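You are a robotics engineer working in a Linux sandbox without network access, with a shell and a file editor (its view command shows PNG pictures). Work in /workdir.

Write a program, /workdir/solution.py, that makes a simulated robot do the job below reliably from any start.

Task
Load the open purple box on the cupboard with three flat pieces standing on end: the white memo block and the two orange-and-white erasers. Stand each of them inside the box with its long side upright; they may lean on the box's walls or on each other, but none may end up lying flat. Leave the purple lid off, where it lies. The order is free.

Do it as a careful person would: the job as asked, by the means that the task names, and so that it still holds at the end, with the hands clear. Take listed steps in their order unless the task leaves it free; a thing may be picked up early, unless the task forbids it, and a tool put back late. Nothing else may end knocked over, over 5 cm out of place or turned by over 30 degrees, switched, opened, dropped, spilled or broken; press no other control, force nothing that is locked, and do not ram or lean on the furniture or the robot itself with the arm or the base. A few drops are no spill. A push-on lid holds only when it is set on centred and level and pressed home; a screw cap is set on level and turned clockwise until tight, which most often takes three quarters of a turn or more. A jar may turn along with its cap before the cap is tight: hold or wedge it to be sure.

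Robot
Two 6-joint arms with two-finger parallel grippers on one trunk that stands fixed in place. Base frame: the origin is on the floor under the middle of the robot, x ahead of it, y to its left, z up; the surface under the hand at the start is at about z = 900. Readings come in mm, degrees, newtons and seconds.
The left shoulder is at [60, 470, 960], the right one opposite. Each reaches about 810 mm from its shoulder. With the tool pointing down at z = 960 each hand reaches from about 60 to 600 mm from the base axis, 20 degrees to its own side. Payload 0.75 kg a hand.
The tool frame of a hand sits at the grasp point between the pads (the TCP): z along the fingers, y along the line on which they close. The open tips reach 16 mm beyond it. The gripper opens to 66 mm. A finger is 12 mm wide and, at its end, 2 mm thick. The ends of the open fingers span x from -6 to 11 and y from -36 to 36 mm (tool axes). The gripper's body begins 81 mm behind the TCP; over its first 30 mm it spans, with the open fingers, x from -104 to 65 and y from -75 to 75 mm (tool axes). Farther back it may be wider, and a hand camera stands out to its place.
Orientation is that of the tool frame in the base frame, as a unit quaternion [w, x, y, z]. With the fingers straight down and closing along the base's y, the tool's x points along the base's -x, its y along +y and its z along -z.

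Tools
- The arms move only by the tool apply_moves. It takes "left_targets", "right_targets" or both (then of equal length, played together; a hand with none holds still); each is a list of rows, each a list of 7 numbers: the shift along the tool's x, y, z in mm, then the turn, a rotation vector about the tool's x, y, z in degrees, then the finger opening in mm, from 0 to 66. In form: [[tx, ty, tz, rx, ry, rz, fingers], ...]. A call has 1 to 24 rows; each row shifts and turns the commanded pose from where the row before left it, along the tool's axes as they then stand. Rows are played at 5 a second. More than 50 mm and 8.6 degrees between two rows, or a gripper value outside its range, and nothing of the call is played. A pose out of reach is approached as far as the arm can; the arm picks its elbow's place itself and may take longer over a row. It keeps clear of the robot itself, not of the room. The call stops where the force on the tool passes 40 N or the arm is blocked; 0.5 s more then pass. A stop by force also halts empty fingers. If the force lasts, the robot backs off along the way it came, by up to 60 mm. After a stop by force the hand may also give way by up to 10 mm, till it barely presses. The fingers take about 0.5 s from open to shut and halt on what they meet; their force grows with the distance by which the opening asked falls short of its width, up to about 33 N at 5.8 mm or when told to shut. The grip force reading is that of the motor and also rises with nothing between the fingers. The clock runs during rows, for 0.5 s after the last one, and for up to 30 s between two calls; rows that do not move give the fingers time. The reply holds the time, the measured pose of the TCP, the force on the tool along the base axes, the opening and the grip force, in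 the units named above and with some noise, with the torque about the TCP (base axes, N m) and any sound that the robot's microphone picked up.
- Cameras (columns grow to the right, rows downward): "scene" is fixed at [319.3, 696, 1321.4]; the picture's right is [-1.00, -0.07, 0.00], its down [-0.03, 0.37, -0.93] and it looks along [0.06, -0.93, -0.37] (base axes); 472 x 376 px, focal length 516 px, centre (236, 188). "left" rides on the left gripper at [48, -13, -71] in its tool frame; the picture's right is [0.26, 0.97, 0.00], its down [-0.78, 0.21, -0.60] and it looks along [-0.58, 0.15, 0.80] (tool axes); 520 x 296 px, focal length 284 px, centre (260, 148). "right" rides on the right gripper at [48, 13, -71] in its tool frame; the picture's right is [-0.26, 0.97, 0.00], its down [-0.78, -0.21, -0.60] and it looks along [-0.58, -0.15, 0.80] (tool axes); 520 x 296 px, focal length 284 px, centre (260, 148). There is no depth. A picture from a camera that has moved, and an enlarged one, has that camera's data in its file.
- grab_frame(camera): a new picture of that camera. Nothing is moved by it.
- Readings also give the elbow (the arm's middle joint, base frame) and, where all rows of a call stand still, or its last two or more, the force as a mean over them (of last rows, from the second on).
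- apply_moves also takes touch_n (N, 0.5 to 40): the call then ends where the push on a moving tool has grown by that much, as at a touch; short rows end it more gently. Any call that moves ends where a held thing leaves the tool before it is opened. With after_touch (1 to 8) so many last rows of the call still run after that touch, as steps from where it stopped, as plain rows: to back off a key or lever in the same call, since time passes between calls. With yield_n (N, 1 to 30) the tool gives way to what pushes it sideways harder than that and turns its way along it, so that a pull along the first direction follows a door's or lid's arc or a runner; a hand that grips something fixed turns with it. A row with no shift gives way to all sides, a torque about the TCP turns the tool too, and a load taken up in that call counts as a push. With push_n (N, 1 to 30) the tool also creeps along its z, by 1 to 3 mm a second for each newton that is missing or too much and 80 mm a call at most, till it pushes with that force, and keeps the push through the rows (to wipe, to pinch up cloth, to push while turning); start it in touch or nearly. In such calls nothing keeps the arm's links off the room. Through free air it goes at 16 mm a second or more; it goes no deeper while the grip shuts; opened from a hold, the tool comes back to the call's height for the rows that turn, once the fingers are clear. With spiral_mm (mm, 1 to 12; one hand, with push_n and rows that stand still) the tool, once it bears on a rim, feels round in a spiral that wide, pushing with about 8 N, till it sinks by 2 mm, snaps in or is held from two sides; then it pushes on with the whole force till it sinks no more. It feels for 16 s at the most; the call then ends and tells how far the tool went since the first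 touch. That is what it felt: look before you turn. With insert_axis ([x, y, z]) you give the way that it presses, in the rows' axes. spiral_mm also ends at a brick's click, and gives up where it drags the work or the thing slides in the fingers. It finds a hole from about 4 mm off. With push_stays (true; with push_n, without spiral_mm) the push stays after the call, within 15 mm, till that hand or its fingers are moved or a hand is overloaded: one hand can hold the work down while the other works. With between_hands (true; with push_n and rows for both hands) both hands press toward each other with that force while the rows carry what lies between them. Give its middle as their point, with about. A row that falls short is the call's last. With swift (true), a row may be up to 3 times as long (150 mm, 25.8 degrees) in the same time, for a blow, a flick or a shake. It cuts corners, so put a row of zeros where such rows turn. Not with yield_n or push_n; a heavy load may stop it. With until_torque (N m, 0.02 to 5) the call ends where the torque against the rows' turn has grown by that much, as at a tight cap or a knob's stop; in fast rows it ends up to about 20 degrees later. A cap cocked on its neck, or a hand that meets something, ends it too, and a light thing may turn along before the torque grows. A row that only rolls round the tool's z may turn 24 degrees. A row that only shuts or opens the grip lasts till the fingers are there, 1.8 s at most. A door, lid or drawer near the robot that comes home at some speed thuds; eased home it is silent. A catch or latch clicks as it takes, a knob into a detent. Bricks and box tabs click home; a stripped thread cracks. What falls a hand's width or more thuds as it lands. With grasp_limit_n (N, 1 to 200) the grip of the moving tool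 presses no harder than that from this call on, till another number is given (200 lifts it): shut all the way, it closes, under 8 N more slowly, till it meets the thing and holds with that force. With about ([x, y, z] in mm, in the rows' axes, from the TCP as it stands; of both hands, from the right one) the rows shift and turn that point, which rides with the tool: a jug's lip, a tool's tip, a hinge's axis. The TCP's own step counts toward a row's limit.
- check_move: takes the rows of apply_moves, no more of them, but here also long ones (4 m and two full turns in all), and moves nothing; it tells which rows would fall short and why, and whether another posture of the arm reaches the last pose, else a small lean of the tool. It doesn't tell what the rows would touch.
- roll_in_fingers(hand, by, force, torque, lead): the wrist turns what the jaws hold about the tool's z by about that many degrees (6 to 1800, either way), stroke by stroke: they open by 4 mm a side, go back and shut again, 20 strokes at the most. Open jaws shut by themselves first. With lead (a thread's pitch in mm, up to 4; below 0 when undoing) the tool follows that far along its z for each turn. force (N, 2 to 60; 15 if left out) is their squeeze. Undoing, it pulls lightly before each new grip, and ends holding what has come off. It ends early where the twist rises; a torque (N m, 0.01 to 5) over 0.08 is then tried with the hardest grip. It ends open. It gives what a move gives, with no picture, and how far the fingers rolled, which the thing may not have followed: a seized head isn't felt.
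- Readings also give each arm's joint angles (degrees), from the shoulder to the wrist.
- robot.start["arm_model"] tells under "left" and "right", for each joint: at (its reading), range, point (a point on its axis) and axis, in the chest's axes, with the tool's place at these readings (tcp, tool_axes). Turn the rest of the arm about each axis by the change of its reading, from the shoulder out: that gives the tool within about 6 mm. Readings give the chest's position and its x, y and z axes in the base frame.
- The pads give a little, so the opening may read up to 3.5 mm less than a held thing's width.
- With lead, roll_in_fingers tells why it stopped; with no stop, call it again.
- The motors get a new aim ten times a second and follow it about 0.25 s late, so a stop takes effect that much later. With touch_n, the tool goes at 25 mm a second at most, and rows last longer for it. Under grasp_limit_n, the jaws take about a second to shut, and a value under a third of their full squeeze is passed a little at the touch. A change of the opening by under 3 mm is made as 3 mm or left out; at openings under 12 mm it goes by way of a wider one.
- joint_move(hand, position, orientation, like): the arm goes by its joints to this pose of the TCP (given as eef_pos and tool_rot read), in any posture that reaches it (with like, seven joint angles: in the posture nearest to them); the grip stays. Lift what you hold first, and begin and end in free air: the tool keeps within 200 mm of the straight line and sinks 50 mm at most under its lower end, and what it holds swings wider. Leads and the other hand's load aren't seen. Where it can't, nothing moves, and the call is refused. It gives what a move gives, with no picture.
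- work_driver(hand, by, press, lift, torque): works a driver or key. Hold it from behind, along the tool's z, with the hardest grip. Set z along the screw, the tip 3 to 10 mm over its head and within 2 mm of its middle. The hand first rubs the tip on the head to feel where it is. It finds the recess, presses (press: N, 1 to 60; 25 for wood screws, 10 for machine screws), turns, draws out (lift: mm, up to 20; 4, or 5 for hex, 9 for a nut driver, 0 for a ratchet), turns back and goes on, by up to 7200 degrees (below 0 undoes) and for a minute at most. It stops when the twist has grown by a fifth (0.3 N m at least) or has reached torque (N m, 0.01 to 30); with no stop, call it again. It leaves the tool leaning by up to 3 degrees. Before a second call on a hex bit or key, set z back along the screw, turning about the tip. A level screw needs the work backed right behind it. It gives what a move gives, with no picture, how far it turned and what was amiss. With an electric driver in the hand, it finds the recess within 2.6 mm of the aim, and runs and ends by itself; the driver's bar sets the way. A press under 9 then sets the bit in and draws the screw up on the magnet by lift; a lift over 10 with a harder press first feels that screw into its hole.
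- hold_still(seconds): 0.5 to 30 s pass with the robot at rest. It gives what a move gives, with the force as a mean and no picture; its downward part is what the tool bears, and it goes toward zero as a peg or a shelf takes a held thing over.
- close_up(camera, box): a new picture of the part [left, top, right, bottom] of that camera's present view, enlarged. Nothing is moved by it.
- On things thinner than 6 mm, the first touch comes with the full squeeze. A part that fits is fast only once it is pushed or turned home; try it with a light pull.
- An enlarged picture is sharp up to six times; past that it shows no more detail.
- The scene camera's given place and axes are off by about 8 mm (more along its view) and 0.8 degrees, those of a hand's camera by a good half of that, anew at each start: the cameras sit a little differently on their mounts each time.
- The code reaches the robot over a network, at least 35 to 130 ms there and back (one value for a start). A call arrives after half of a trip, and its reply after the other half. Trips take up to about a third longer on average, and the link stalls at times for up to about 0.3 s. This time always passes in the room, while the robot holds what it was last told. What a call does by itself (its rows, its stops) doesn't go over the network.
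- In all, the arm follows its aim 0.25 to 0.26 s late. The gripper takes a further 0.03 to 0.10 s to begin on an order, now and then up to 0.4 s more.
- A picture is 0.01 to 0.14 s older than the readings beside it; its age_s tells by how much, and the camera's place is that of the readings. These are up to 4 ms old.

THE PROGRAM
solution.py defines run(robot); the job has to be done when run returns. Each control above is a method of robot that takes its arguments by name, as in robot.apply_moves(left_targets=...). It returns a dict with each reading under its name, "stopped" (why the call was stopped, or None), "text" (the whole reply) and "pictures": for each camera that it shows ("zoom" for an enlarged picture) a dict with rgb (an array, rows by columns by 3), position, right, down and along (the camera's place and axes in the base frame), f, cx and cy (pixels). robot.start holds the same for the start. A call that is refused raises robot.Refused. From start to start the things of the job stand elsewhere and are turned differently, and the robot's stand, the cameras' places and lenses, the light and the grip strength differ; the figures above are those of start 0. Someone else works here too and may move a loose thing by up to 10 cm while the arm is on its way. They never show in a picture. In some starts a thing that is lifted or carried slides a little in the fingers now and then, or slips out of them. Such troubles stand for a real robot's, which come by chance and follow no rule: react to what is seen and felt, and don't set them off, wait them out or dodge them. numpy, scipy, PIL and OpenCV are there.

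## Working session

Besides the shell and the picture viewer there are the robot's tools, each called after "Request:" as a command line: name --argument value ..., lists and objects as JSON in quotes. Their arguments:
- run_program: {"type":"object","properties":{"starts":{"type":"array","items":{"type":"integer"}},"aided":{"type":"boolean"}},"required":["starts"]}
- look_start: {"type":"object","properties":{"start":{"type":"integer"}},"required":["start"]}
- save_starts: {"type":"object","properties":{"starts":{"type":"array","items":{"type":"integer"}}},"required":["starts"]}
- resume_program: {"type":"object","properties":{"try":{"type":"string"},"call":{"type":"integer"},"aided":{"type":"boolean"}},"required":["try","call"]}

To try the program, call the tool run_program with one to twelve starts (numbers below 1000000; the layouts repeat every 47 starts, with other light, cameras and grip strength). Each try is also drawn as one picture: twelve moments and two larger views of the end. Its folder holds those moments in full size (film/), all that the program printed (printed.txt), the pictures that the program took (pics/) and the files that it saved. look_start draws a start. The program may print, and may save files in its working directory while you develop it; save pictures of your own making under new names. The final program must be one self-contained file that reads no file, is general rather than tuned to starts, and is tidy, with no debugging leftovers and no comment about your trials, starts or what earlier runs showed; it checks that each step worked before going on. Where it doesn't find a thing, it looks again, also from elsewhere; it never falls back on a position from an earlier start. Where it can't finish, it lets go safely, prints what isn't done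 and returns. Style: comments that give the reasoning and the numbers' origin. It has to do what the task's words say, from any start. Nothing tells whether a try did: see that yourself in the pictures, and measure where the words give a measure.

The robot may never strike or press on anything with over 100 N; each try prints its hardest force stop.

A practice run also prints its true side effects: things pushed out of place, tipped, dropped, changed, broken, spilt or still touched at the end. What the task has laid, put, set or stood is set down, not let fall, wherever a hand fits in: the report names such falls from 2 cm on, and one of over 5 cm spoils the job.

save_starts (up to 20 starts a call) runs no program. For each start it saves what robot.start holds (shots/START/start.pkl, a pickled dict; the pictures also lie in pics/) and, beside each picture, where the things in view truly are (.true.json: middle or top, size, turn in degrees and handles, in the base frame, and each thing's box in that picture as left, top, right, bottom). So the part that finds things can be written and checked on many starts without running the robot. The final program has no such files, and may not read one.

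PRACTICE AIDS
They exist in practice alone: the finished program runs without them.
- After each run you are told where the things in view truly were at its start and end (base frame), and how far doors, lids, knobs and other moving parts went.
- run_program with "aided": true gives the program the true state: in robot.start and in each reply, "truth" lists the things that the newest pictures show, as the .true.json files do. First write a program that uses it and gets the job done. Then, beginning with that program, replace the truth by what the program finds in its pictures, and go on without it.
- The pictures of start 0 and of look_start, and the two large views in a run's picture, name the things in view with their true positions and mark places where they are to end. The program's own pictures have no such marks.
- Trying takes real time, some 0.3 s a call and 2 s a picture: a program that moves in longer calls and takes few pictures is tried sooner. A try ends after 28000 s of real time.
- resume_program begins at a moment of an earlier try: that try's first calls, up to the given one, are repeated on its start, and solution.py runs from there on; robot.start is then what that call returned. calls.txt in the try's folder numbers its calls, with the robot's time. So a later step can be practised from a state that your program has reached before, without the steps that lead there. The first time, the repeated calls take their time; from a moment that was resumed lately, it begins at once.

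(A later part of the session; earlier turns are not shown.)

View /workdir/pics/m1.png

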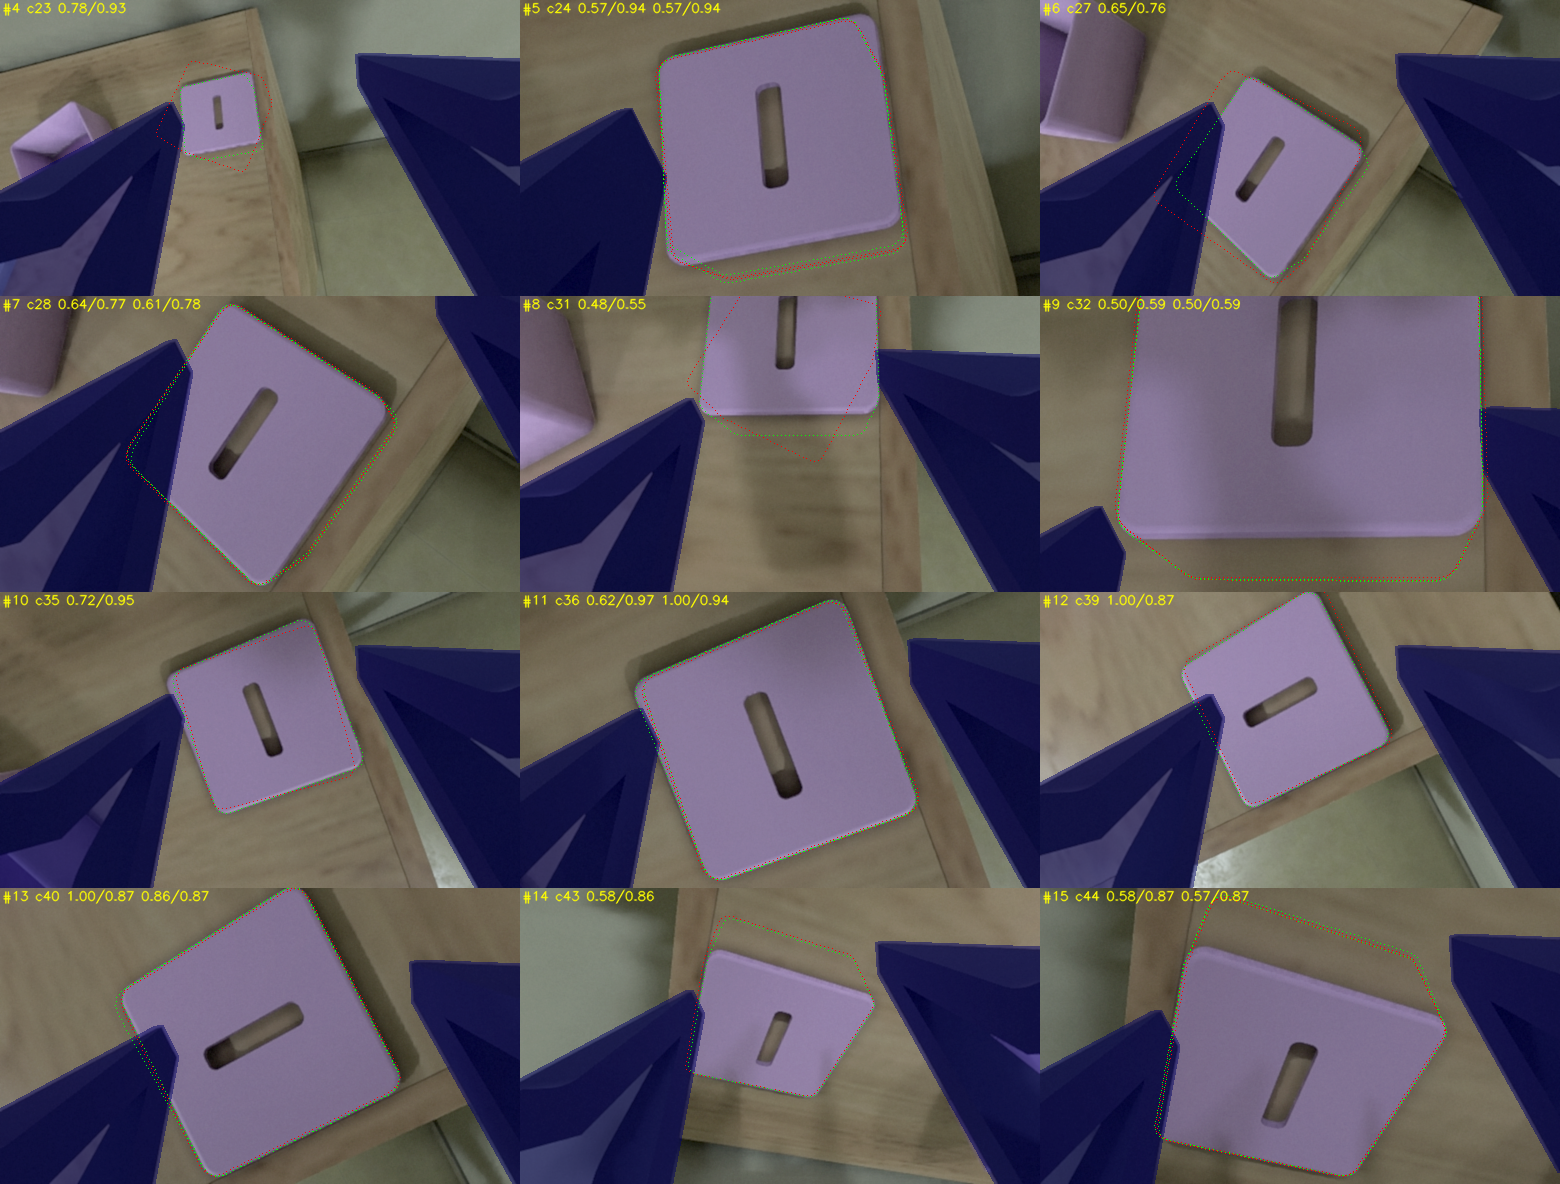

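```bash
cd /workdir; ls; ls runs; wc -l src/*; cat build.sh; cat solution.py; cat src/a_head.py src/b_shapes.py
```

```text
build.sh
chk.py
dev
mont.py
pics
runs
shots
solution.py
src
start0
summ.py
tile.py
002_start0
003_start0
004_start0
004_start11
004_start13
005_start0
006_start7
007_start7
008_start7
   99 src/a_head.py
   57 src/b_shapes.py
  265 src/c_vision.py
  203 src/d_arm.py
   83 src/e_world.py
  174 src/f_plan.py
  301 src/g_job.py
 1182 total
#!/bin/sh
cd /workdir && cat src/[a-z]_*.py > dev/main.py
import sys; sys.path.insert(0,'/workdir/dev')
from wrap import run
"""Stand the memo block and the two erasers on end in the open purple box.

A piece that lies flat is pinched across its width near one end, with the hand leaning towards
the other end.  Rolled over by half a turn and leant a little further, the same grasp holds the
piece upright, and the fingers stay above the box's rim while it is set down.

The joint readings are off by some degrees, so each arm is first calibrated by looking at the box
from several postures, and every grasp and placing is aimed from a fresh, close picture.

Lengths are in mm and angles in degrees.  A pose is a 4 x 4 matrix, in the base frame unless its
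name or description says otherwise.
"""
import itertools
from collections import namedtuple

import cv2
import numpy as np
from scipy.spatial.transform import Rotation

TABLE = 900.0           # height of the cupboard's top, from the robot's description
DEG = np.pi / 180


class Trouble(Exception):
    """A step did not work; the message says what was seen or felt."""


# ----------------------------------------------------------------------------------- geometry

def rot_y(angle):
    c, s = np.cos(angle * DEG), np.sin(angle * DEG)
    return np.array([[c, 0, s], [0, 1, 0], [-s, 0, c]])


def rot_z(angle):
    c, s = np.cos(angle * DEG), np.sin(angle * DEG)
    return np.array([[c, -s, 0], [s, c, 0], [0, 0, 1]])


def turn(vector):
    return Rotation.from_rotvec(vector, degrees=True).as_matrix()


def turn_vector(rotation):
    return Rotation.from_matrix(rotation).as_rotvec(degrees=True)


def pose(rotation=np.eye(3), place=(0, 0, 0)):
    matrix = np.eye(4)
    matrix[:3, :3], matrix[:3, 3] = rotation, place
    return matrix


def inverse(frame):
    return pose(frame[:3, :3].T, -frame[:3, :3].T @ frame[:3, 3])


def carry(frame, points):
    """Points given in the frame, in the axes that the frame itself is given in."""
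    return points @ frame[:3, :3].T + frame[:3, 3]


def shifted(frame, shift):
    return pose(frame[:3, :3], frame[:3, 3] + shift)


def nudged(frame, change):
    """The frame shifted by change[:3] and turned about its own origin by change[3:]."""
    return pose(turn(change[3:]) @ frame[:3, :3], frame[:3, 3] + change[:3])


def difference(frame, start):
    """The change that nudges start onto frame."""
    return np.r_[frame[:3, 3] - start[:3, 3], turn_vector(frame[:3, :3] @ start[:3, :3].T)]


def both_blocks(rotation):
    """Turns a change (shift and turn) into other axes."""
    return np.kron(np.eye(2), rotation)


def bearing(vector):
    return np.arctan2(vector[1], vector[0]) / DEG


def wrapped(angle, period=360):
    return (angle + period / 2) % period - period / 2


def ramp(value, zero, one):
    return np.clip((value - zero) / (one - zero), 0, 1)


def tool_pose(place, heading, tilt, roll=0):
    """Fingers down, then leant by tilt to point along heading; the camera is underneath at
    roll 0 and on top at roll 180."""
    return pose(rot_z(heading) @ rot_y(180 - tilt) @ rot_z(roll), place)


# ------------------------------------------------------------------------------------- shapes
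# Sizes were measured by fitting these models to enlarged pictures.  The frame of a thing sits in
# its middle, with x along its length and z across its thickness (the box's: upwards).

def rounded_rectangle(width, depth, radius, steps=4):
    arc = np.linspace(0, np.pi / 2, steps)
    corners = [(1, 1), (-1, 1), (-1, -1), (1, -1)]
    return np.vstack([np.c_[x * (width / 2 - radius) + radius * np.cos(arc + i * np.pi / 2),
                            y * (depth / 2 - radius) + radius * np.sin(arc + i * np.pi / 2)]
                      for i, (x, y) in enumerate(corners)])


def layers(*rings):
    """Corner points of a solid from (outline, height) pairs."""
    return np.vstack([np.c_[ring, np.full(len(ring), height)] for ring, height in rings])


def cuboid(size):
    return np.array(list(itertools.product((-.5, .5), repeat=3))) * size


def rounded_cuboid(size, radius):
    length, width, thickness = size
    rings = []
    for end, angle in itertools.product((-1, 1), (0, 45 * DEG, 90 * DEG)):
        inset = radius * (1 - np.cos(angle))
        rings.append((rounded_rectangle(length - 2 * inset, width - 2 * inset, radius - inset + .01, 3),
                      end * (thickness / 2 - radius + radius * np.sin(angle))))
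    return layers(*rings)


# size: the bounding box; hull: corner points; colour: of the hull's outline;
# symmetry: the turn about z after which it looks the same; sleeve: a band round it, or None.
Kind = namedtuple("Kind", "name size hull colour symmetry sleeve")
Sleeve = namedtuple("Sleeve", "section start end")

BOX_WALL, BOX_FLOOR, BOX_CORNER = 3.0, 4.0, 7.7
BOX = Kind("box", np.array([100, 102, 58.5]),
           layers((rounded_rectangle(100, 102, BOX_CORNER), 29.25), (rounded_rectangle(100, 102, BOX_CORNER), -24.35),
                  (rounded_rectangle(97.1, 99.1, 6.2), -27.8), (rounded_rectangle(90.2, 92.2, 2.8), -29.25)),
           "purple", 180, None)
MEMO = Kind("memo block", np.array([82, 58, 14.2]), cuboid([82, 58, 14.2]), "white", 180, None)
ERASER = Kind("eraser", np.array([61.6, 22, 11.6]), rounded_cuboid([61.6, 21.6, 11.2], 1.5), "white", 360,
              Sleeve(np.array([(11, 5.8), (-11, 5.8), (-11, -5.8), (11, -5.8)]), -29.3, 8.3))


def lying(kind, x, y, yaw):
    return pose(rot_z(yaw), (x, y, TABLE + kind.size[2] / 2))


def finger(side, opening):
    """Corner points of a finger in the tool frame, as the hand camera shows it: a wedge."""
    sections = [(16, (-1.05, 8.9), (0, 1.8)), (-30, (-17.2, 18.1), (4.3, 21.9)),
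                (-50, (-24.2, 22.1), (6.2, 30.6))]
    return np.array([(x, side * (opening / 2 + y), z) for z, xs, ys in sections for x in xs for y in ys])
```

```bash
cd /workdir; cat src/c_vision.py
```

```text
# ------------------------------------------------------------------------------------- vision

def camera_frame(shot):
    """The camera's pose as the robot reports it (x right, y down, z along the view)."""
    left, _, right = np.linalg.svd(np.array([shot["right"], shot["down"], shot["along"]]).T)
    return pose(left @ right, shot["position"])


def sample(image, pixels):
    return cv2.remap(image, pixels[..., 0].astype(np.float32), pixels[..., 1].astype(np.float32),
                     cv2.INTER_LINEAR, borderMode=cv2.BORDER_REPLICATE)


def fill_hull(mask, pixels, value=1):
    hull = cv2.convexHull(np.clip(pixels, -9000, 9000).astype(np.float32))
    cv2.fillConvexPoly(mask, np.round(hull * 8).astype(np.int32), value, shift=3)


def chroma(rgb):
    """Red and blue against green, as logarithms, which shadows hardly change; and brightness."""
    smooth = cv2.GaussianBlur(rgb, (0, 0), .8)
    logs = np.log(smooth + 4)
    return logs[..., 0] - logs[..., 1], logs[..., 2] - logs[..., 1], smooth.max(2)


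class Picture:
    """A picture with a map (0 to 1) for each colour of the job, and of what is hidden."""

    WOOD = np.array([.16, -.33])    # chroma of the cupboard under neutral light

    def __init__(self, shot, cast=None):
        self.rgb = shot["rgb"].astype(np.float32)
        self.focal = shot["f"]
        self.centre = np.array([shot["cx"], shot["cy"]]) - .5
        self.hidden = np.zeros(self.rgb.shape[:2], np.float32)
        self.joints = self.camera = None      # the arm's joints and the camera's pose, set by the arm
        red, blue, value = chroma(self.rgb)
        # The wood tells the camera's colour cast and exposure.
        wood = (red > .04) & (red < .33) & (blue < -.18) & (blue > -.55) & (value > 50)
        enough = wood.sum() > 2000
        if cast is None:
            cast = np.array([np.median(red[wood]), np.median(blue[wood])]) - self.WOOD if enough else np.zeros(2)
        self.cast = cast
        red, blue = red - cast[0], blue - cast[1]
        value = value / (np.median(value[wood]) if enough else 100)
        # White reads (-.06, -.02), orange (.65, -1.3), purple (.25, .38); shadowed white leans
        # halfway to the wood.  The fingers are under .4 of the wood's brightness.
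        maps = dict(white=ramp(blue - red, -.5, -.2) * ramp(red + blue, .45, .2) * ramp(value, .15, .28),
                    orange=ramp(red - blue, .75, 1.3) * ramp(red, .25, .45),
                    purple=ramp(red + blue, 0, .4) * ramp(blue, -.15, .1),
                    wood=ramp(red - blue, .2, .35) * ramp(red - blue, 1.1, .9) * ramp(red, .02, .08),
                    dark=ramp(value, .62, .38))
        maps["bright"] = maps["white"] * ramp(value, .55, .8)    # the memo's top, unlike grey things
        self.colour = {name: image.astype(np.float32) for name, image in maps.items()}

    def project(self, points):
        """Pixels of points given in the camera's frame."""
        return points[..., :2] / np.maximum(points[..., 2:], 1) * self.focal + self.centre

    def inside(self, pixels, margin=0):
        return ((pixels >= margin) & (pixels <= np.array(self.hidden.shape[::-1]) - 1 - margin)).all(-1)

    def hide(self, points, margin=2):
        """Marks what a convex solid (camera's frame) covers."""
        mask = np.zeros(self.hidden.shape, np.uint8)
        fill_hull(mask, self.project(points))
        self.hidden = np.maximum(self.hidden, cv2.dilate(mask, np.ones((2 * margin + 1,) * 2, np.uint8)))


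def along_edges(picture, starts, ends, inner):
    """Points every few pixels along edges (camera's frame), with the picture's normals that point
    away from the pixel inner."""
    first, last = picture.project(starts), picture.project(ends)
    lengths = np.linalg.norm(last - first, axis=1) + 1e-9
    normals = (last - first)[:, ::-1] * [1, -1] / lengths[:, None]
    normals *= np.sign(((first - inner) * normals).sum(1))[:, None]
    total = np.r_[0, np.cumsum(lengths)]
    marks = np.arange(1, total[-1], max(4, total[-1] / 600))
    edge = np.searchsorted(total, marks, "right") - 1
    share = ((marks - total[edge]) / lengths[edge])[:, None]
    near, far = starts[edge], ends[edge]
    share = share / far[:, 2:] / ((1 - share) / near[:, 2:] + share / far[:, 2:])   # perspective
    return near + share * (far - near), normals[edge]


def silhouette(picture, points):
    pixels = picture.project(points)
    ring = points[cv2.convexHull(pixels.astype(np.float32), returnPoints=False).ravel()]
    return along_edges(picture, ring, np.roll(ring, -1, 0), pixels.mean(0))


def outlines(picture, kind, seen):
    """(colour, points, normals) of each outline that the thing shows at the pose seen."""
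    points, normals = silhouette(picture, carry(seen, kind.hull))
    if kind.sleeve is None:
        return [(kind.colour, points, normals)]
    section, start, end = kind.sleeve
    along = carry(inverse(seen), points)[:, 0]
    bare = (along < start - .5) | (along > end + 1)
    found = [(kind.colour, points[bare], normals[bare])]
    # The sleeve's outline is the border of those of its faces that look towards the camera.
    count = len(section)
    rings = [carry(seen, np.c_[np.full(count, x), section]) for x in (start, end)]
    step = np.roll(section, -1, 0) - section
    facing = ((inverse(seen)[1:3, 3] - section) * step[:, ::-1] * [1, -1]).sum(1) > 0
    faces, rims = np.flatnonzero(facing), np.flatnonzero(facing != np.roll(facing, 1))
    if len(faces):
        starts = np.vstack([rings[0][faces], rings[1][faces], rings[0][rims]])
        ends = np.vstack([rings[0][(faces + 1) % count], rings[1][(faces + 1) % count], rings[1][rims]])
        found.append(("orange", *along_edges(picture, starts, ends, picture.project(starts).mean(0))))
    return found


def find_edges(picture, colour, points, normals, reach):
    """Where the colour ends, within reach pixels along each normal.  Returns the places, which of
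    them were found, and which could have been (in view and not hidden)."""
    pixels = picture.project(points)
    steps = np.arange(-reach - 3, reach + 4.)
    profile = sample(picture.colour[colour], pixels[:, None] + normals[:, None] * steps[:, None])
    sums = np.c_[np.zeros(len(profile)), np.cumsum(profile, 1)]
    at = np.arange(3, len(steps) - 3)
    drop = (sums[:, at] - sums[:, at - 3] - sums[:, at + 4] + sums[:, at + 1]) / 3
    best = np.argmax(drop * (1 - .3 * (steps[at] / (reach + .1)) ** 2), 1)
    edges = pixels + normals * steps[at][best][:, None]
    # To a fraction of a pixel: how much of a short line across the edge has the inner colour.
    across = np.arange(-3.5, 3.6, .5)[:, None]
    for _ in range(2):
        line = sample(picture.rgb, edges[:, None] + normals[:, None] * across)
        outer = line[:, -3:].mean(1)
        contrast = line[:, :3].mean(1) - outer
        strength = (contrast ** 2).sum(1) + 1e-6
        share = np.clip(((line[:, 2:-2] - outer[:, None]) * contrast[:, None]).sum(2) / strength[:, None], -.2, 1.2)
        edges = edges + normals * np.clip((share.mean(1) - .5) * 5.5, -1.5, 1.5)[:, None]

    def in_view(places):
        covered = sample(picture.hidden, places[:, None] + normals[:, None] * across[::7]).max(1)
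        return picture.inside(places, 4) & (covered < .5)

    visible = in_view(pixels)
    return edges, visible & in_view(edges) & (drop[np.arange(len(best)), best] > .35) & (strength > 80), visible


# seen: the thing's pose in the camera's frame; weight: the inverse covariance of a change of it;
# match: the share of its visible outline that lies on an edge; shown: the share that is visible.
Fit = namedtuple("Fit", "seen weight match shown")


def fit_outline(picture, trace, guess, spread, reaches):
    """Moves the outlines trace(pose) onto the picture's edges, narrowing the search pass by pass.
    spread is the covariance of the guess.  Returns None if hardly any edge is found."""
    seen, prior = guess, np.linalg.inv(spread)
    for reach in reaches:
        parts = [(points, normals, *find_edges(picture, colour, points, normals, reach))
                 for colour, points, normals in trace(seen) if len(points)]
        if not parts:
            return None
        points, normals, edges, found, visible = (np.concatenate(column) for column in zip(*parts))
        if found.sum() < 8:
            return None
        own, normals, edges = carry(inverse(seen), points[found]), normals[found], edges[found]
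        for _ in range(3):
            points = carry(seen, own)
            miss = ((edges - picture.project(points)) * normals).sum(1)
            depth = points[:, 2:]
            slope = np.c_[normals, -(normals * points[:, :2]).sum(1) / depth[:, 0]] * picture.focal / depth
            slope = np.c_[slope, np.cross(points - seen[:3, 3], slope) * DEG]
            # An edge point is good to .3 px, but neighbours err alike: count twenty at the most.
            trust = min(1, 20 / len(miss)) / .3 ** 2 / (1 + (miss / max(.5, reach / 4)) ** 2)
            weight = slope.T @ (slope * trust[:, None])
            seen = nudged(seen, np.linalg.solve(weight + prior, slope.T @ (trust * miss) - prior @ difference(seen, guess)))
    # On an edge means within a pixel, or within the .3 mm to which the models are true.
    on_edge = np.abs(miss) < max(1, .3 * picture.focal / np.median(depth))
    return Fit(seen, weight, on_edge.sum() / visible.sum(), visible.mean())


def fit_thing(picture, kind, guess, spread, slack):
    """Fits a thing whose guessed outline may be up to slack mm off."""
    first = np.clip(slack * picture.focal / guess[2, 3], 3, 40)
    reaches = np.round(np.geomspace(first, 2, 7)).astype(int)
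    return fit_outline(picture, lambda seen: outlines(picture, kind, seen), guess, spread, [reaches[0], *reaches])


def fit_mount(picture, mount, opening):
    """The camera's pose in the tool frame, from where the fingertips are in its picture."""
    def trace(tool):
        for side in (-1, 1):
            points, normals = silhouette(picture, carry(tool, finger(side, opening)))
            tip = carry(inverse(tool), points)[:, 2] > -18      # farther back the wedge is not true
            yield "dark", points[tip], normals[tip]

    # The description gives about 4 mm and half a degree for the mount's error.
    fit = fit_outline(picture, trace, inverse(mount), np.diag([3, 3, 3, .5, .5, .5]) ** 2, (25, 20, 12, 8, 5, 3, 3, 2))
    return inverse(fit.seen) if fit and fit.match > .5 else None


class Overhead:
    """A picture redrawn on a level plane as seen from above, where a thing has one size everywhere."""

    def __init__(self, picture, height, low, high, cell):
        self.picture, self.height, self.low, self.cell = picture, height, np.array(low, float), cell
        xs, ys = np.meshgrid(*(np.arange(a, b, cell) for a, b in zip(low, high)))
        points = carry(inverse(picture.camera), np.dstack([xs, ys, np.full(xs.shape, height)]))
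        self.pixels = picture.project(points)
        self.known = (picture.inside(self.pixels) & (points[..., 2] > 20)
                      & (sample(picture.hidden, self.pixels) < .5))

    def colour(self, name, unknown):
        return np.where(self.known, sample(self.picture.colour[name], self.pixels), unknown).astype(np.float32)

    def cells(self, points):
        """Where points appear on the plane, looking from the camera."""
        eye = self.picture.camera[:3, 3]
        rays = points - eye
        return (eye[:2] + rays[:, :2] * (self.height - eye[2]) / np.minimum(rays[:, 2:], -1) - self.low) / self.cell

    def scores(self, kind, place):
        """How well the thing, looking as it would at place, fits each cell: (score, yaw) maps.
        The score is the share of its colours inside its outline less that just outside."""
        middle = self.cells(lying(kind, *place, 0)[None, :3, 3])[0]
        solids = [(self.colour("bright" if kind is MEMO else kind.colour, .4), kind.hull)]
        if kind.sleeve:
            section, start, end = kind.sleeve
            solids.append((self.colour("orange", .4), layers((section, start), (section, end))[:, [2, 0, 1]]))
        yaws, maps = np.arange(0, 90 if kind is BOX else kind.symmetry, 10), []
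        for yaw in yaws:
            drawn = [self.cells(carry(lying(kind, *place, yaw), points)) - middle for _, points in solids]
            half = min(int(np.abs(drawn[0]).max()) + 4, 60)
            stencil = np.zeros((2 * half + 1,) * 2, np.uint8)
            for label, cells in enumerate(drawn, 1):
                fill_hull(stencil, cells + half, label)
            border = (cv2.dilate(stencil, np.ones((5, 5), np.uint8)) > 0) & (stencil == 0)
            border = border / max(border.sum(), 1)
            maps.append(sum(cv2.filter2D(colour, -1, (stencil == label) / np.count_nonzero(stencil) - border,
                                         borderType=cv2.BORDER_REPLICATE)
                            for label, (colour, _) in enumerate(solids, 1)))
        return np.max(maps, 0), yaws[np.argmax(maps, 0)]


def search(picture, kind, low, high):
    """Poses between the corners low and high where the thing may lie on the cupboard, best first."""
    height, length = TABLE + kind.size[2] / 2, kind.size[0]
    cell = length / 25
    plan = Overhead(picture, height, np.subtract(low, length), np.add(high, length), cell)
    if not plan.known.any():
        return []
    score, _ = plan.scores(kind, plan.low + np.argwhere(plan.known).mean(0)[::-1] * cell)
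    found = []
    for _ in range(4):
        _, best, _, spot = cv2.minMaxLoc(score)
        if best < .25:
            break
        cv2.circle(score, spot, 12, -1, -1)
        # How much of its sides a thing shows depends on where it is, so score it again there.
        place = plan.low + np.array(spot) * cell
        near = Overhead(picture, height, place - 1.8 * length, place + 1.8 * length, cell)
        local, yaws = near.scores(kind, place)
        around = np.zeros(local.shape, np.uint8)
        cv2.circle(around, (len(local) // 2,) * 2, 10, 1, -1)
        _, best, _, spot = cv2.minMaxLoc(local, around)
        place = near.low + np.array(spot) * cell
        if best > .35 and all(np.linalg.norm(place - other[:2, 3]) > kind.size[1] for _, other in found):
            found.append((best, lying(kind, *place, yaws[spot[::-1]])))
    return [place for _, place in sorted(found, key=lambda entry: -entry[0])]
```

```bash
cd /workdir; cat src/d_arm.py src/e_world.py
```

```text
# ---------------------------------------------------------------------------------------- arm

# Links and joint ranges from robot.start["arm_model"].  The joints are waist, shoulder, elbow,
# forearm roll, wrist pitch and wrist roll, with the signs made alike for both arms.
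UPPER_ARM, FOREARM, HAND = np.array([59.55, 0, 300]), 300.0, 200.0
LOWEST = np.array([-175, -104, 2, -175, -105, -175])
HIGHEST = np.array([175, 70, 178, 175, 126, 175])
STRAIGHT = np.arctan2(UPPER_ARM[0], UPPER_ARM[2]) / DEG       # the elbow's angle at full stretch
WIDE = 66.0                                                   # the fingers' full opening


def friction_lag(reach):
    """Measured less commanded angle of each joint after it has risen, and after it has fallen, as
    measured on these arms; the shoulder's grows with the wrist's level distance from it."""
    return (np.array([-.16, .002 * reach - .7, -.05, -.25, -.2, -.4]),
            np.array([.16, .0045 * reach + .25, .85, .25, .4, .15]))


def between(start, end, step, angle):
    """Poses along the straight way from start (left out) to end."""
    change = difference(end, start)
    count = int(max(np.linalg.norm(change[:3]) / step, np.linalg.norm(change[3:]) / angle)) + 1
    return [nudged(start, change * (i + 1) / count) for i in range(count)]


class Arm:
    """One arm with its camera.  Poses going in and out are true ones, as far as calibrated."""

    def __init__(self, robot, name):
        self.robot, self.name = robot, name
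        self.side = 1 if name == "left" else -1
        self.signs = np.array([-self.side, 1, 1, -self.side, 1, -self.side])
        self.shoulder = np.add(robot.start["chest position"], robot.start["arm_model"][name]["point"][1])
        # What calibration finds: joint offsets, the shoulder's shift, the tool's shift and turn.
        self.errors = np.zeros(15)
        self.lag_errors = np.zeros((2, 6))
        self.read(robot.start)
        self.command, self.opening = self.joints, WIDE
        self.reported_mount = inverse(self.chain(self.joints)[0]) @ camera_frame(robot.start["pictures"][name])
        self.mount = self.reported_mount
        self.calibrated = False

    # kinematics

    def chain(self, joints):
        """The tool's pose, and how it changes with each joint (6 x 6), for an ideal arm."""
        waist = rot_z(joints[0])
        upper = waist @ rot_y(joints[1])
        fore = upper @ rot_y(joints[2])
        rolled = fore @ rot_z(joints[3])
        hand = rolled @ rot_y(joints[4]) @ rot_z(joints[5])
        elbow = self.shoulder + upper @ UPPER_ARM
        wrist = elbow + fore[:, 2] * FOREARM
        tip = wrist + hand[:, 2] * HAND
        axes = np.array([waist[:, 2], waist[:, 1], waist[:, 1], fore[:, 2], rolled[:, 1], hand[:, 2]])
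        pivots = np.array([self.shoulder, self.shoulder, elbow, wrist, wrist, wrist])
        return pose(hand, tip), np.c_[np.cross(axes, tip - pivots) * DEG, axes].T

    def tool(self, joints=None):
        """The true pose of the tool at these readings, or now."""
        ideal = self.chain((self.joints if joints is None else joints) + self.errors[:6])[0]
        return shifted(ideal, self.errors[6:9]) @ nudged(np.eye(4), self.errors[9:])

    def solve(self, target, bend=8):
        """The readings at which the tool is at target, with the elbow bent by at least so much and
        the other joints off their stops; None if there are none."""
        ideal = shifted(target @ inverse(nudged(np.eye(4), self.errors[9:])), -self.errors[6:9])
        wrist = ideal[:3, 3] - HAND * ideal[:3, 2] - self.shoulder
        upper = np.linalg.norm(UPPER_ARM)
        cosine = (wrist @ wrist - upper ** 2 - FOREARM ** 2) / (2 * upper * FOREARM)
        if not -1 < cosine < np.cos(bend * DEG):
            return None
        elbow = np.arccos(cosine)
        shoulder = (np.arctan2(np.hypot(*wrist[:2]), wrist[2])
                    - np.arctan2(FOREARM * np.sin(elbow), upper + FOREARM * cosine))
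        hand = (rot_z(bearing(wrist)) @ rot_y((shoulder + elbow) / DEG)).T @ ideal[:3, :3]
        joints = np.array([bearing(wrist), shoulder / DEG - STRAIGHT, elbow / DEG + STRAIGHT, bearing(hand[:, 2]),
                           np.arccos(np.clip(hand[2, 2], -1, 1)) / DEG, bearing(hand[2] * [-1, 1, 1])])
        joints = wrapped(joints - self.errors[:6])
        return joints if (joints > LOWEST + 2).all() and (joints < HIGHEST - 2).all() else None

    def within_reach(self, target, bend=20):
        """Target, drawn level towards the shoulder as far as it takes to reach it."""
        wrist = target[:3, 3] - HAND * target[:3, 2]
        inward = rot_z(bearing(wrist - self.shoulder))[:, 0] * -1
        poses = (shifted(target, inward * distance) for distance in range(0, 200, 5))
        return next((near for near in poses if self.solve(near, bend) is not None), None)

    def refined(self, joints, reported):
        """Joint readings come to .1 degree, a millimetre at the tool; its pose tells more."""
        ideal, slope = self.chain(joints)
        weights = np.array([10, 10, 10, 8, 8, 8])
        slope, miss = slope * weights[:, None], difference(reported, ideal) * weights
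        return joints + np.linalg.solve(slope.T @ slope + 100 * np.eye(6), slope.T @ miss)

    # moving

    def read(self, reply):
        w, x, y, z = reply[self.name + "_tool_rot"]
        reported = pose(Rotation.from_quat([x, y, z, w]).as_matrix(), reply[self.name + "_eef_pos"])
        self.joints = self.refined(np.delete(reply[self.name + "_joint angles"], 2) * self.signs, reported)
        self.width = reply[self.name + "_opening"]

    def expected_lag(self, joints):
        reach = np.linalg.norm(UPPER_ARM) * np.sin((joints[1] + STRAIGHT) * DEG) + FOREARM * np.sin(sum(joints[1:3]) * DEG)
        return np.array(friction_lag(reach)) + self.lag_errors

    def send(self, commands, **options):
        """Plays commanded joint angles as rows, split to stay under the limits of a row."""
        poses = [self.chain(self.command)[0]]
        for command in commands:
            poses += between(poses[-1], self.chain(command)[0], 45, 8)
        steps = [inverse(before) @ after for before, after in zip(poses, poses[1:])]
        rows = [np.r_[step[:3, 3], turn_vector(step[:3, :3]), self.opening].tolist() for step in steps]
        for first in range(0, len(rows), 24):
            reply = self.robot.apply_moves(**{self.name + "_targets": rows[first:first + 24]}, **options)
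            self.read(reply)
            if reply["stopped"]:
                self.command = self.joints - self.expected_lag(self.joints).mean(0)
                raise Trouble(f"the {self.name} arm stopped: {reply['stopped']}")
        self.command = commands[-1]

    def follow(self, path):
        """Takes the joints through path, each command leading by the joint's friction lag."""
        lag, last, commands = self.joints - self.command, self.joints, []
        driven = np.zeros((2, 6), bool)
        for joints in path:
            moving = np.array([joints - last > .02, joints - last < -.02])
            ahead = np.select(moving, self.expected_lag(joints), lag)
            if not commands:
                commands.append(last - lag - .8 * (ahead - lag))     # take up the slack first
            commands.append(joints - ahead)
            driven = np.where(moving.any(0), moving, driven)
            lag, last = ahead, joints
        self.send(commands)
        seen = self.joints - self.command - self.expected_lag(self.joints)
        self.lag_errors = np.clip(self.lag_errors + driven * seen, -.6, .6)

    def move(self, target, step=15):
        """In a straight line, by step mm a row."""
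        path = [self.solve(way, 3) for way in between(self.tool(), target, step, step / 3)]
        if any(joints is None for joints in path):
            raise Trouble(f"a straight way is out of the {self.name} arm's reach")
        self.follow(path)

    def settle(self, target, within=.7):
        """Corrects until the readings put the tool at target; returns the mm that are left."""
        goal = self.solve(target, 3)
        for tries in itertools.count():
            miss = difference(target, self.tool())
            left = np.linalg.norm(miss[:3])
            if goal is None or tries == 5 or (left < within and np.linalg.norm(miss[3:]) < 1):
                return left
            # A joint that is nearly right is left alone: turning it back costs more than it gains.
            levers = np.maximum(np.linalg.norm(self.chain(goal)[1][:3], axis=0), 1)
            self.follow([np.where(np.abs(goal - self.joints) * levers > within / 2, goal, self.joints)])

    def swing(self, joints):
        """By the joints, for long ways in free air."""
        rising, falling = self.expected_lag(joints)
        command = joints - np.where(joints > self.joints, rising, falling)
        target = self.chain(command)[0]
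        try:
            reply = self.robot.joint_move(
                hand=self.name, position=target[:3, 3].tolist(),
                orientation=np.roll(Rotation.from_matrix(target[:3, :3]).as_quat(), 1).tolist(),
                like=np.insert(command * self.signs, 2, 0).tolist())
        except self.robot.Refused as refusal:
            raise Trouble(f"the {self.name} arm's move was refused: {refusal}") from refusal
        self.read(reply)
        self.command = command
        if reply["stopped"]:
            self.command = self.joints - self.expected_lag(self.joints).mean(0)
            raise Trouble(f"the {self.name} arm stopped: {reply['stopped']}")
        self.send([command])       # a still row lets the arm come to rest

    def grip(self, opening, **options):
        self.opening = float(opening)
        self.send([self.command] * 3, **options)

    # seeing

    def picture(self, whole=None, around=None):
        """A new picture; given the whole view and pixels in it, an enlarged one of these."""
        if whole is None:
            shot = self.robot.grab_frame(camera=self.name)["pictures"][self.name]
        else:
            size = np.array(whole.hidden.shape[::-1])
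            low, high = np.clip(around.min(0) - 6, 0, size), np.clip(around.max(0) + 6, 0, size)
            half = size / 2 * np.clip(((high - low) / size).max(), 1 / 6, 1)     # sharp up to six times
            middle = np.clip((low + high) / 2, half, size - half)
            box = np.r_[middle - half, middle + half].round(1).tolist()
            shot = self.robot.close_up(camera=self.name, box=box)["pictures"]["zoom"]
        picture = Picture(shot, None if whole is None else whole.cast)
        picture.joints = self.refined(self.joints, camera_frame(shot) @ inverse(self.reported_mount))
        picture.camera = self.tool(picture.joints) @ self.mount
        return picture

    def hide_fingers(self, picture):
        for side in (-1, 1):
            picture.hide(carry(inverse(self.mount), finger(side, self.width)))


# -------------------------------------------------------------------------------- calibration

class Thing:
    """The box or a piece, with its pose as last seen."""

    def __init__(self, kind, place):
        self.kind, self.pose = kind, place
        self.spot = None          # its entry in the Survey, while it has not been moved
        self.standing = False     # stands in the box


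# whiten: turns a miss of seen into standard deviations; spot: index of the (x, y, yaw) seen.
Sighting = namedtuple("Sighting", "arm joints kind seen whiten spot")


class Survey:
    """Least squares over all sightings for the arms' errors and the places of the things.
    That things lie level on the cupboard is what pins the arms' errors down."""

    # How large the errors are: joint offsets, the shoulder's shift, the tool's shift and turn.
    ERRORS = np.array([1.5, 1, 1, 3, 2.5, 3, 3, 3, 3, 1, 1, 1, .3, .3, .3])
    # What the model leaves unexplained in a sighting: mm along, and degrees about, the camera's axes.
    FLOOR = np.array([.5, .5, .8, .4, .4, .3])

    def __init__(self, arms):
        self.arms, self.sightings, self.spots, self.cost = arms, [], [], 0

    def adjust(self, passes):
        """Gauss-Newton with Cauchy weights, so that one bad fit can't spoil the rest."""
        count = len(self.ERRORS)
        prior = np.r_[np.tile(self.ERRORS, 2), np.full(3 * len(self.spots), 1e3)] ** -2
        for _ in range(passes):
            errors = np.concatenate([arm.errors for arm in self.arms] + [np.zeros(3 * len(self.spots))])
            normal, pull, self.cost = np.diag(prior), -prior * errors, prior @ errors ** 2
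            for arm, joints, kind, seen, whiten, spot in self.sightings:
                tool, place = arm.tool(joints), lying(kind, *self.spots[spot])
                camera = tool @ arm.mount
                miss = whiten @ difference(seen, inverse(camera) @ place)
                moves = np.c_[arm.chain(joints + arm.errors[:6])[1], np.eye(6)[:, :3], both_blocks(tool[:3, :3])]
                moves[:3] += np.cross(moves[3:].T, place[:3, 3] - tool[:3, 3]).T * DEG
                slope = whiten @ both_blocks(camera[:3, :3].T) @ np.c_[-moves, np.eye(6)[:, [0, 1, 5]]]
                index = np.r_[count * self.arms.index(arm) + np.arange(count), 2 * count + 3 * spot + np.arange(3)]
                trust = 1 / (1 + miss @ miss / 30)
                normal[np.ix_(index, index)] += trust * slope.T @ slope
                pull[index] += trust * slope.T @ miss
                self.cost += 30 * np.log1p(miss @ miss / 30)
            change = np.linalg.solve(normal, pull)
            for arm, part in zip(self.arms, change[:2 * count].reshape(2, -1)):
                arm.errors = arm.errors + part
            self.spots = list(self.spots + change[2 * count:].reshape(-1, 3))

    def add(self, arm, picture, thing, fit):
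        """Takes in a sighting and sets the thing's pose from it."""
        seen, weight = fit.seen, fit.weight
        place = picture.camera @ seen
        if thing.spot is not None:
            # The fit may have turned a symmetric thing round; the box is square to within its walls.
            step = 90 if thing.kind is BOX else thing.kind.symmetry
            off = self.spots[thing.spot][2] - bearing(place[:, 0])
            seen = seen @ pose(rot_z(off - wrapped(off, step)))
        spread = np.linalg.inv(weight + 1e-4 * np.eye(6)) + np.diag(self.FLOOR ** 2)
        whiten = np.linalg.cholesky(np.linalg.inv(spread)).T
        before = [arm.errors for arm in self.arms], self.spots, self.cost
        for spot in (thing.spot, None):
            if spot is None:
                thing.spot = len(self.spots)
                self.spots = self.spots + [np.r_[place[:2, 3], bearing(place[:, 0])]]
            self.sightings.append(Sighting(arm, picture.joints, thing.kind, seen, whiten, thing.spot))
            self.adjust(3 if arm.calibrated else 8)
            if spot is None or self.cost < before[2] + 25:
                break
            # It does not square with the earlier ones, so the thing has been moved: a new spot.
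            self.sightings.pop()
            for each, errors in zip(self.arms, before[0]):
                each.errors = errors
            self.spots = before[1]
        # Near this posture the picture is the better guide; the survey fills in what it leaves open.
        picture.camera = arm.tool(picture.joints) @ arm.mount
        expected = inverse(picture.camera) @ lying(thing.kind, *self.spots[thing.spot])
        leeway = np.diag((1.5 * self.FLOOR) ** -2)
        thing.pose = picture.camera @ nudged(expected, np.linalg.solve(weight + leeway, weight @ difference(seen, expected)))
```

```bash
cd /workdir; cat src/f_plan.py
```

```text
# ----------------------------------------------------------------------------------- planning

def edge_points(corners, spacing):
    """Points along the twelve edges of a solid whose eight corners are in cuboid()'s order."""
    pairs = [(i, i | bit) for i in range(8) for bit in (1, 2, 4) if not i & bit]
    return np.vstack([np.linspace(corners[i], corners[j], int(np.linalg.norm(corners[i] - corners[j]) / spacing) + 2)
                      for i, j in pairs])


# The gripper's body, the hand camera and the bracket opposite it, as boxes in the tool frame:
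# from the robot's description and the scene camera's pictures.
BODY = np.vstack([edge_points(cuboid(np.subtract(high, low)) + np.add(high, low) / 2, 15) for low, high in [
    ((-40, -75, -140), (40, 75, -81)), ((-25, -64, -81), (25, 64, -50)),
    ((35, -32, -100), (65, 32, -60)), ((-108, -25, -120), (-40, 25, -96))]])
FLAT_THINGS = 15        # the body keeps above whatever lies flat on the cupboard


def distance_to(points, thing):
    """How far points are from a thing, below 0 inside it; the box counts with its walls only."""
    own = np.abs(carry(inverse(thing.pose), points))
    beyond = own - thing.kind.size / 2
    if thing.kind is BOX:
        corner = beyond[:, :2] + BOX_CORNER
        outside = np.linalg.norm(np.maximum(corner, 0), axis=1) + np.minimum(corner.max(1), 0) - BOX_CORNER
        beyond = np.c_[np.abs(outside + BOX_WALL / 2) - BOX_WALL / 2, beyond[:, 2]]
    return np.linalg.norm(np.maximum(beyond, 0), axis=1) + np.minimum(beyond.max(1), 0)


def clearance(tools, opening, things, load=None):
    """The least room that the hand at these poses has, in mm; the body must leave 4 mm more.
    load is (kind, pose in the tool frame) of what it holds."""
    parts = [edge_points(finger(side, opening)[:8], 4) for side in (-1, 1)]
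    if load:
        parts.append(carry(load[1], edge_points(cuboid(load[0].size), 4)))
    points = np.vstack([BODY, *parts])
    allowance = np.tile(np.where(np.arange(len(points)) < len(BODY), 4, 0), len(tools))
    points = np.vstack([carry(tool, points) for tool in tools])
    room = [points[allowance > 0, 2].min() - TABLE - FLAT_THINGS]
    return min(room + [(distance_to(points, thing) - allowance).min() for thing in things])


def way_through(*poses):
    return [poses[0]] + [way for start, end in zip(poses, poses[1:]) for way in between(start, end, 10, 10)]


def grasp_frame(kind, end, tilt):
    """The tool in the frame of a lying piece.  end (1 or -1) is the side along x that will be its
    foot; the fingers point that way and pinch the other end."""
    s, c = np.sin(tilt * DEG), np.cos(tilt * DEG)
    # The tip's edge runs from (x, z) = (-1, 16) to (8.9, 16).  Its second corner stays 1.5 mm over
    # the cupboard.  Its first reaches so far along the piece, and will be just below the box's rim
    # with an eraser, and above the erasers with the memo block.
    bite = 17 if kind is MEMO else 14
    place = (end * (bite - kind.size[0] / 2 - 16 * s - c), 0, 1.5 + 16 * c + 8.9 * s - kind.size[2] / 2)
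    return tool_pose(place, 0 if end > 0 else 180, tilt)


def open_for(kind):
    return min(WIDE, kind.size[1] + 16)


def release_for(kind):
    return min(WIDE, kind.size[1] + 7)


def strain(joints):
    """A cost for postures that are hard to steer: a stretched elbow or a straight wrist."""
    return max(0, 40 - joints[2]) / 8 + max(0, 14 - abs(joints[4])) / 4


# The way to a piece on the cupboard and back: tool poses from which it is seen, just over it,
# round it, and clear of everything with it.
Pick = namedtuple("Pick", "arm end tilt look over grasp lifted cost")


def plan_pick(arm, kind, place, end, tilt, things):
    grasp = place @ grasp_frame(kind, end, tilt)
    over = shifted(grasp, (0, 0, kind.size[2] + 6) - 8 * grasp[:3, 2] * (1, 1, 0))
    joints = [arm.solve(tool) for tool in (grasp, over)]
    if joints[0] is None or joints[1] is None:
        return None
    # The camera is underneath and sees the piece best from farther back along the fingers.
    look = arm.within_reach(shifted(grasp, (0, 0, 10) - 70 * grasp[:3, 2]))
    lifted = arm.within_reach(shifted(over, (0, 0, 100)))
    if look is None or lifted is None or np.linalg.norm((look - over)[:2, 3]) > 75:
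        return None
    room = min(clearance(way_through(lifted, look, over, grasp), open_for(kind), things),
               clearance(way_through(over, lifted), kind.size[1], things, (kind, inverse(grasp) @ place)))
    if room < 3:
        return None
    return Pick(arm, end, tilt, look, over, grasp, lifted, strain(joints[1]) + max(0, 10 - room) / 4)


def upright(kind, end, heading, lean):
    """A piece on its foot at the origin, the face it lay on towards heading and leaning that way."""
    rotation = rot_z(heading) @ rot_y(lean) @ rot_y(90) @ np.diag([1, -1, -1]) @ rot_z(0 if end > 0 else 180)
    return pose(rotation, (0, 0, -(kind.hull @ rotation[2]).min()))


Stand = namedtuple("Stand", "place heading lean cost")


def stands(kind, end, lean, box, others):
    """Places in the box for a piece: for each heading and sideways offset, as far ahead as there is
    room, so that the piece has a wall or a neighbour right behind it to lean on."""
    floor = carry(box.pose, np.array([0, 0, BOX_FLOOR - BOX.size[2] / 2]))
    ahead = np.arange(-15, 55.)
    found = []
    for skew in range(0, 360, 5):
        heading = wrapped(bearing(box.pose[:, 0]) + skew)
        if abs(heading) > 95:
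            continue
        place, axes = upright(kind, end, heading, lean), rot_z(heading)
        points = carry(place, edge_points(cuboid(kind.size), 6))
        for aside in ((-22, -18, -9, 0, 9, 18, 22) if kind is ERASER else (-6, 0, 6)):
            shifts = floor + axes[:, 1] * aside + axes[:, 0] * ahead[:, None]
            moved = (points + shifts[:, None]).reshape(-1, 3)
            room = np.min([distance_to(moved, thing) for thing in [box] + others], 0).reshape(len(ahead), -1).min(1)
            free = room > 3
            # The far end of the first free stretch.
            last = np.flatnonzero(free[:-1] & ~free[1:])
            if len(last):
                # Square to a wall is best; an eraser keeps to one side to leave room for the other.
                cost = abs(wrapped(skew, 90)) / 25 + abs(abs(aside) - (18 if kind is ERASER else 0)) / 6
                found.append(Stand(shifted(place, shifts[last[0]]), heading, lean, cost - ahead[last[0]] / 15))
    return found


# The way into the box: tool poses from which it is seen, with the piece's foot over the rim,
# with the piece set down, and drawn back from it.
Put = namedtuple("Put", "arm stand ready entry down back cost")


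def plan_put(arm, kind, hold, stand, things):
    down = stand.place @ inverse(hold)
    joints = arm.solve(down)
    if joints is None:
        return None
    forward = rot_z(stand.heading)[:, 0]
    rise = np.array([0, 0, BOX.size[2] - BOX_FLOOR + 10])
    back = shifted(down, (0, 0, 8) - 55 * down[:3, 2])
    # Coming down at a slant keeps the piece off the far wall and asks less reach of the arm.
    for setback in (12, 24, 36, 48):
        entry = shifted(down, rise - setback * forward)
        ready = arm.within_reach(shifted(down, rise + (0, 0, 20) - 75 * forward))
        way = way_through(entry, down)
        if ready is None or any(arm.solve(tool) is None for tool in (back, *way_through(ready, entry), *way)):
            continue
        if clearance(way_through(ready, entry) + way, kind.size[1], things, (kind, hold)) < 2.5:
            return None
        room = clearance(way_through(down, back), release_for(kind), things)
        if room < 2.5:
            return None
        return Put(arm, stand, ready, entry, down, back, stand.cost + strain(joints) + max(0, 9 - room) / 2)
    return None


def best_put(arm, kind, hold, options, things):
    """The cheapest way into the box; those that promise most are checked first."""
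    ranked = []
    for stand in options:
        joints = arm.solve(stand.place @ inverse(hold))
        if joints is not None:
            ranked.append((stand.cost + strain(joints), stand))
    best = None
    for least, stand in sorted(ranked, key=lambda entry: entry[0])[:40]:
        if best and best.cost < least + .3:
            break
        put = plan_put(arm, kind, hold, stand, things)
        if put and (best is None or put.cost < best.cost):
            best = put
    return best
```

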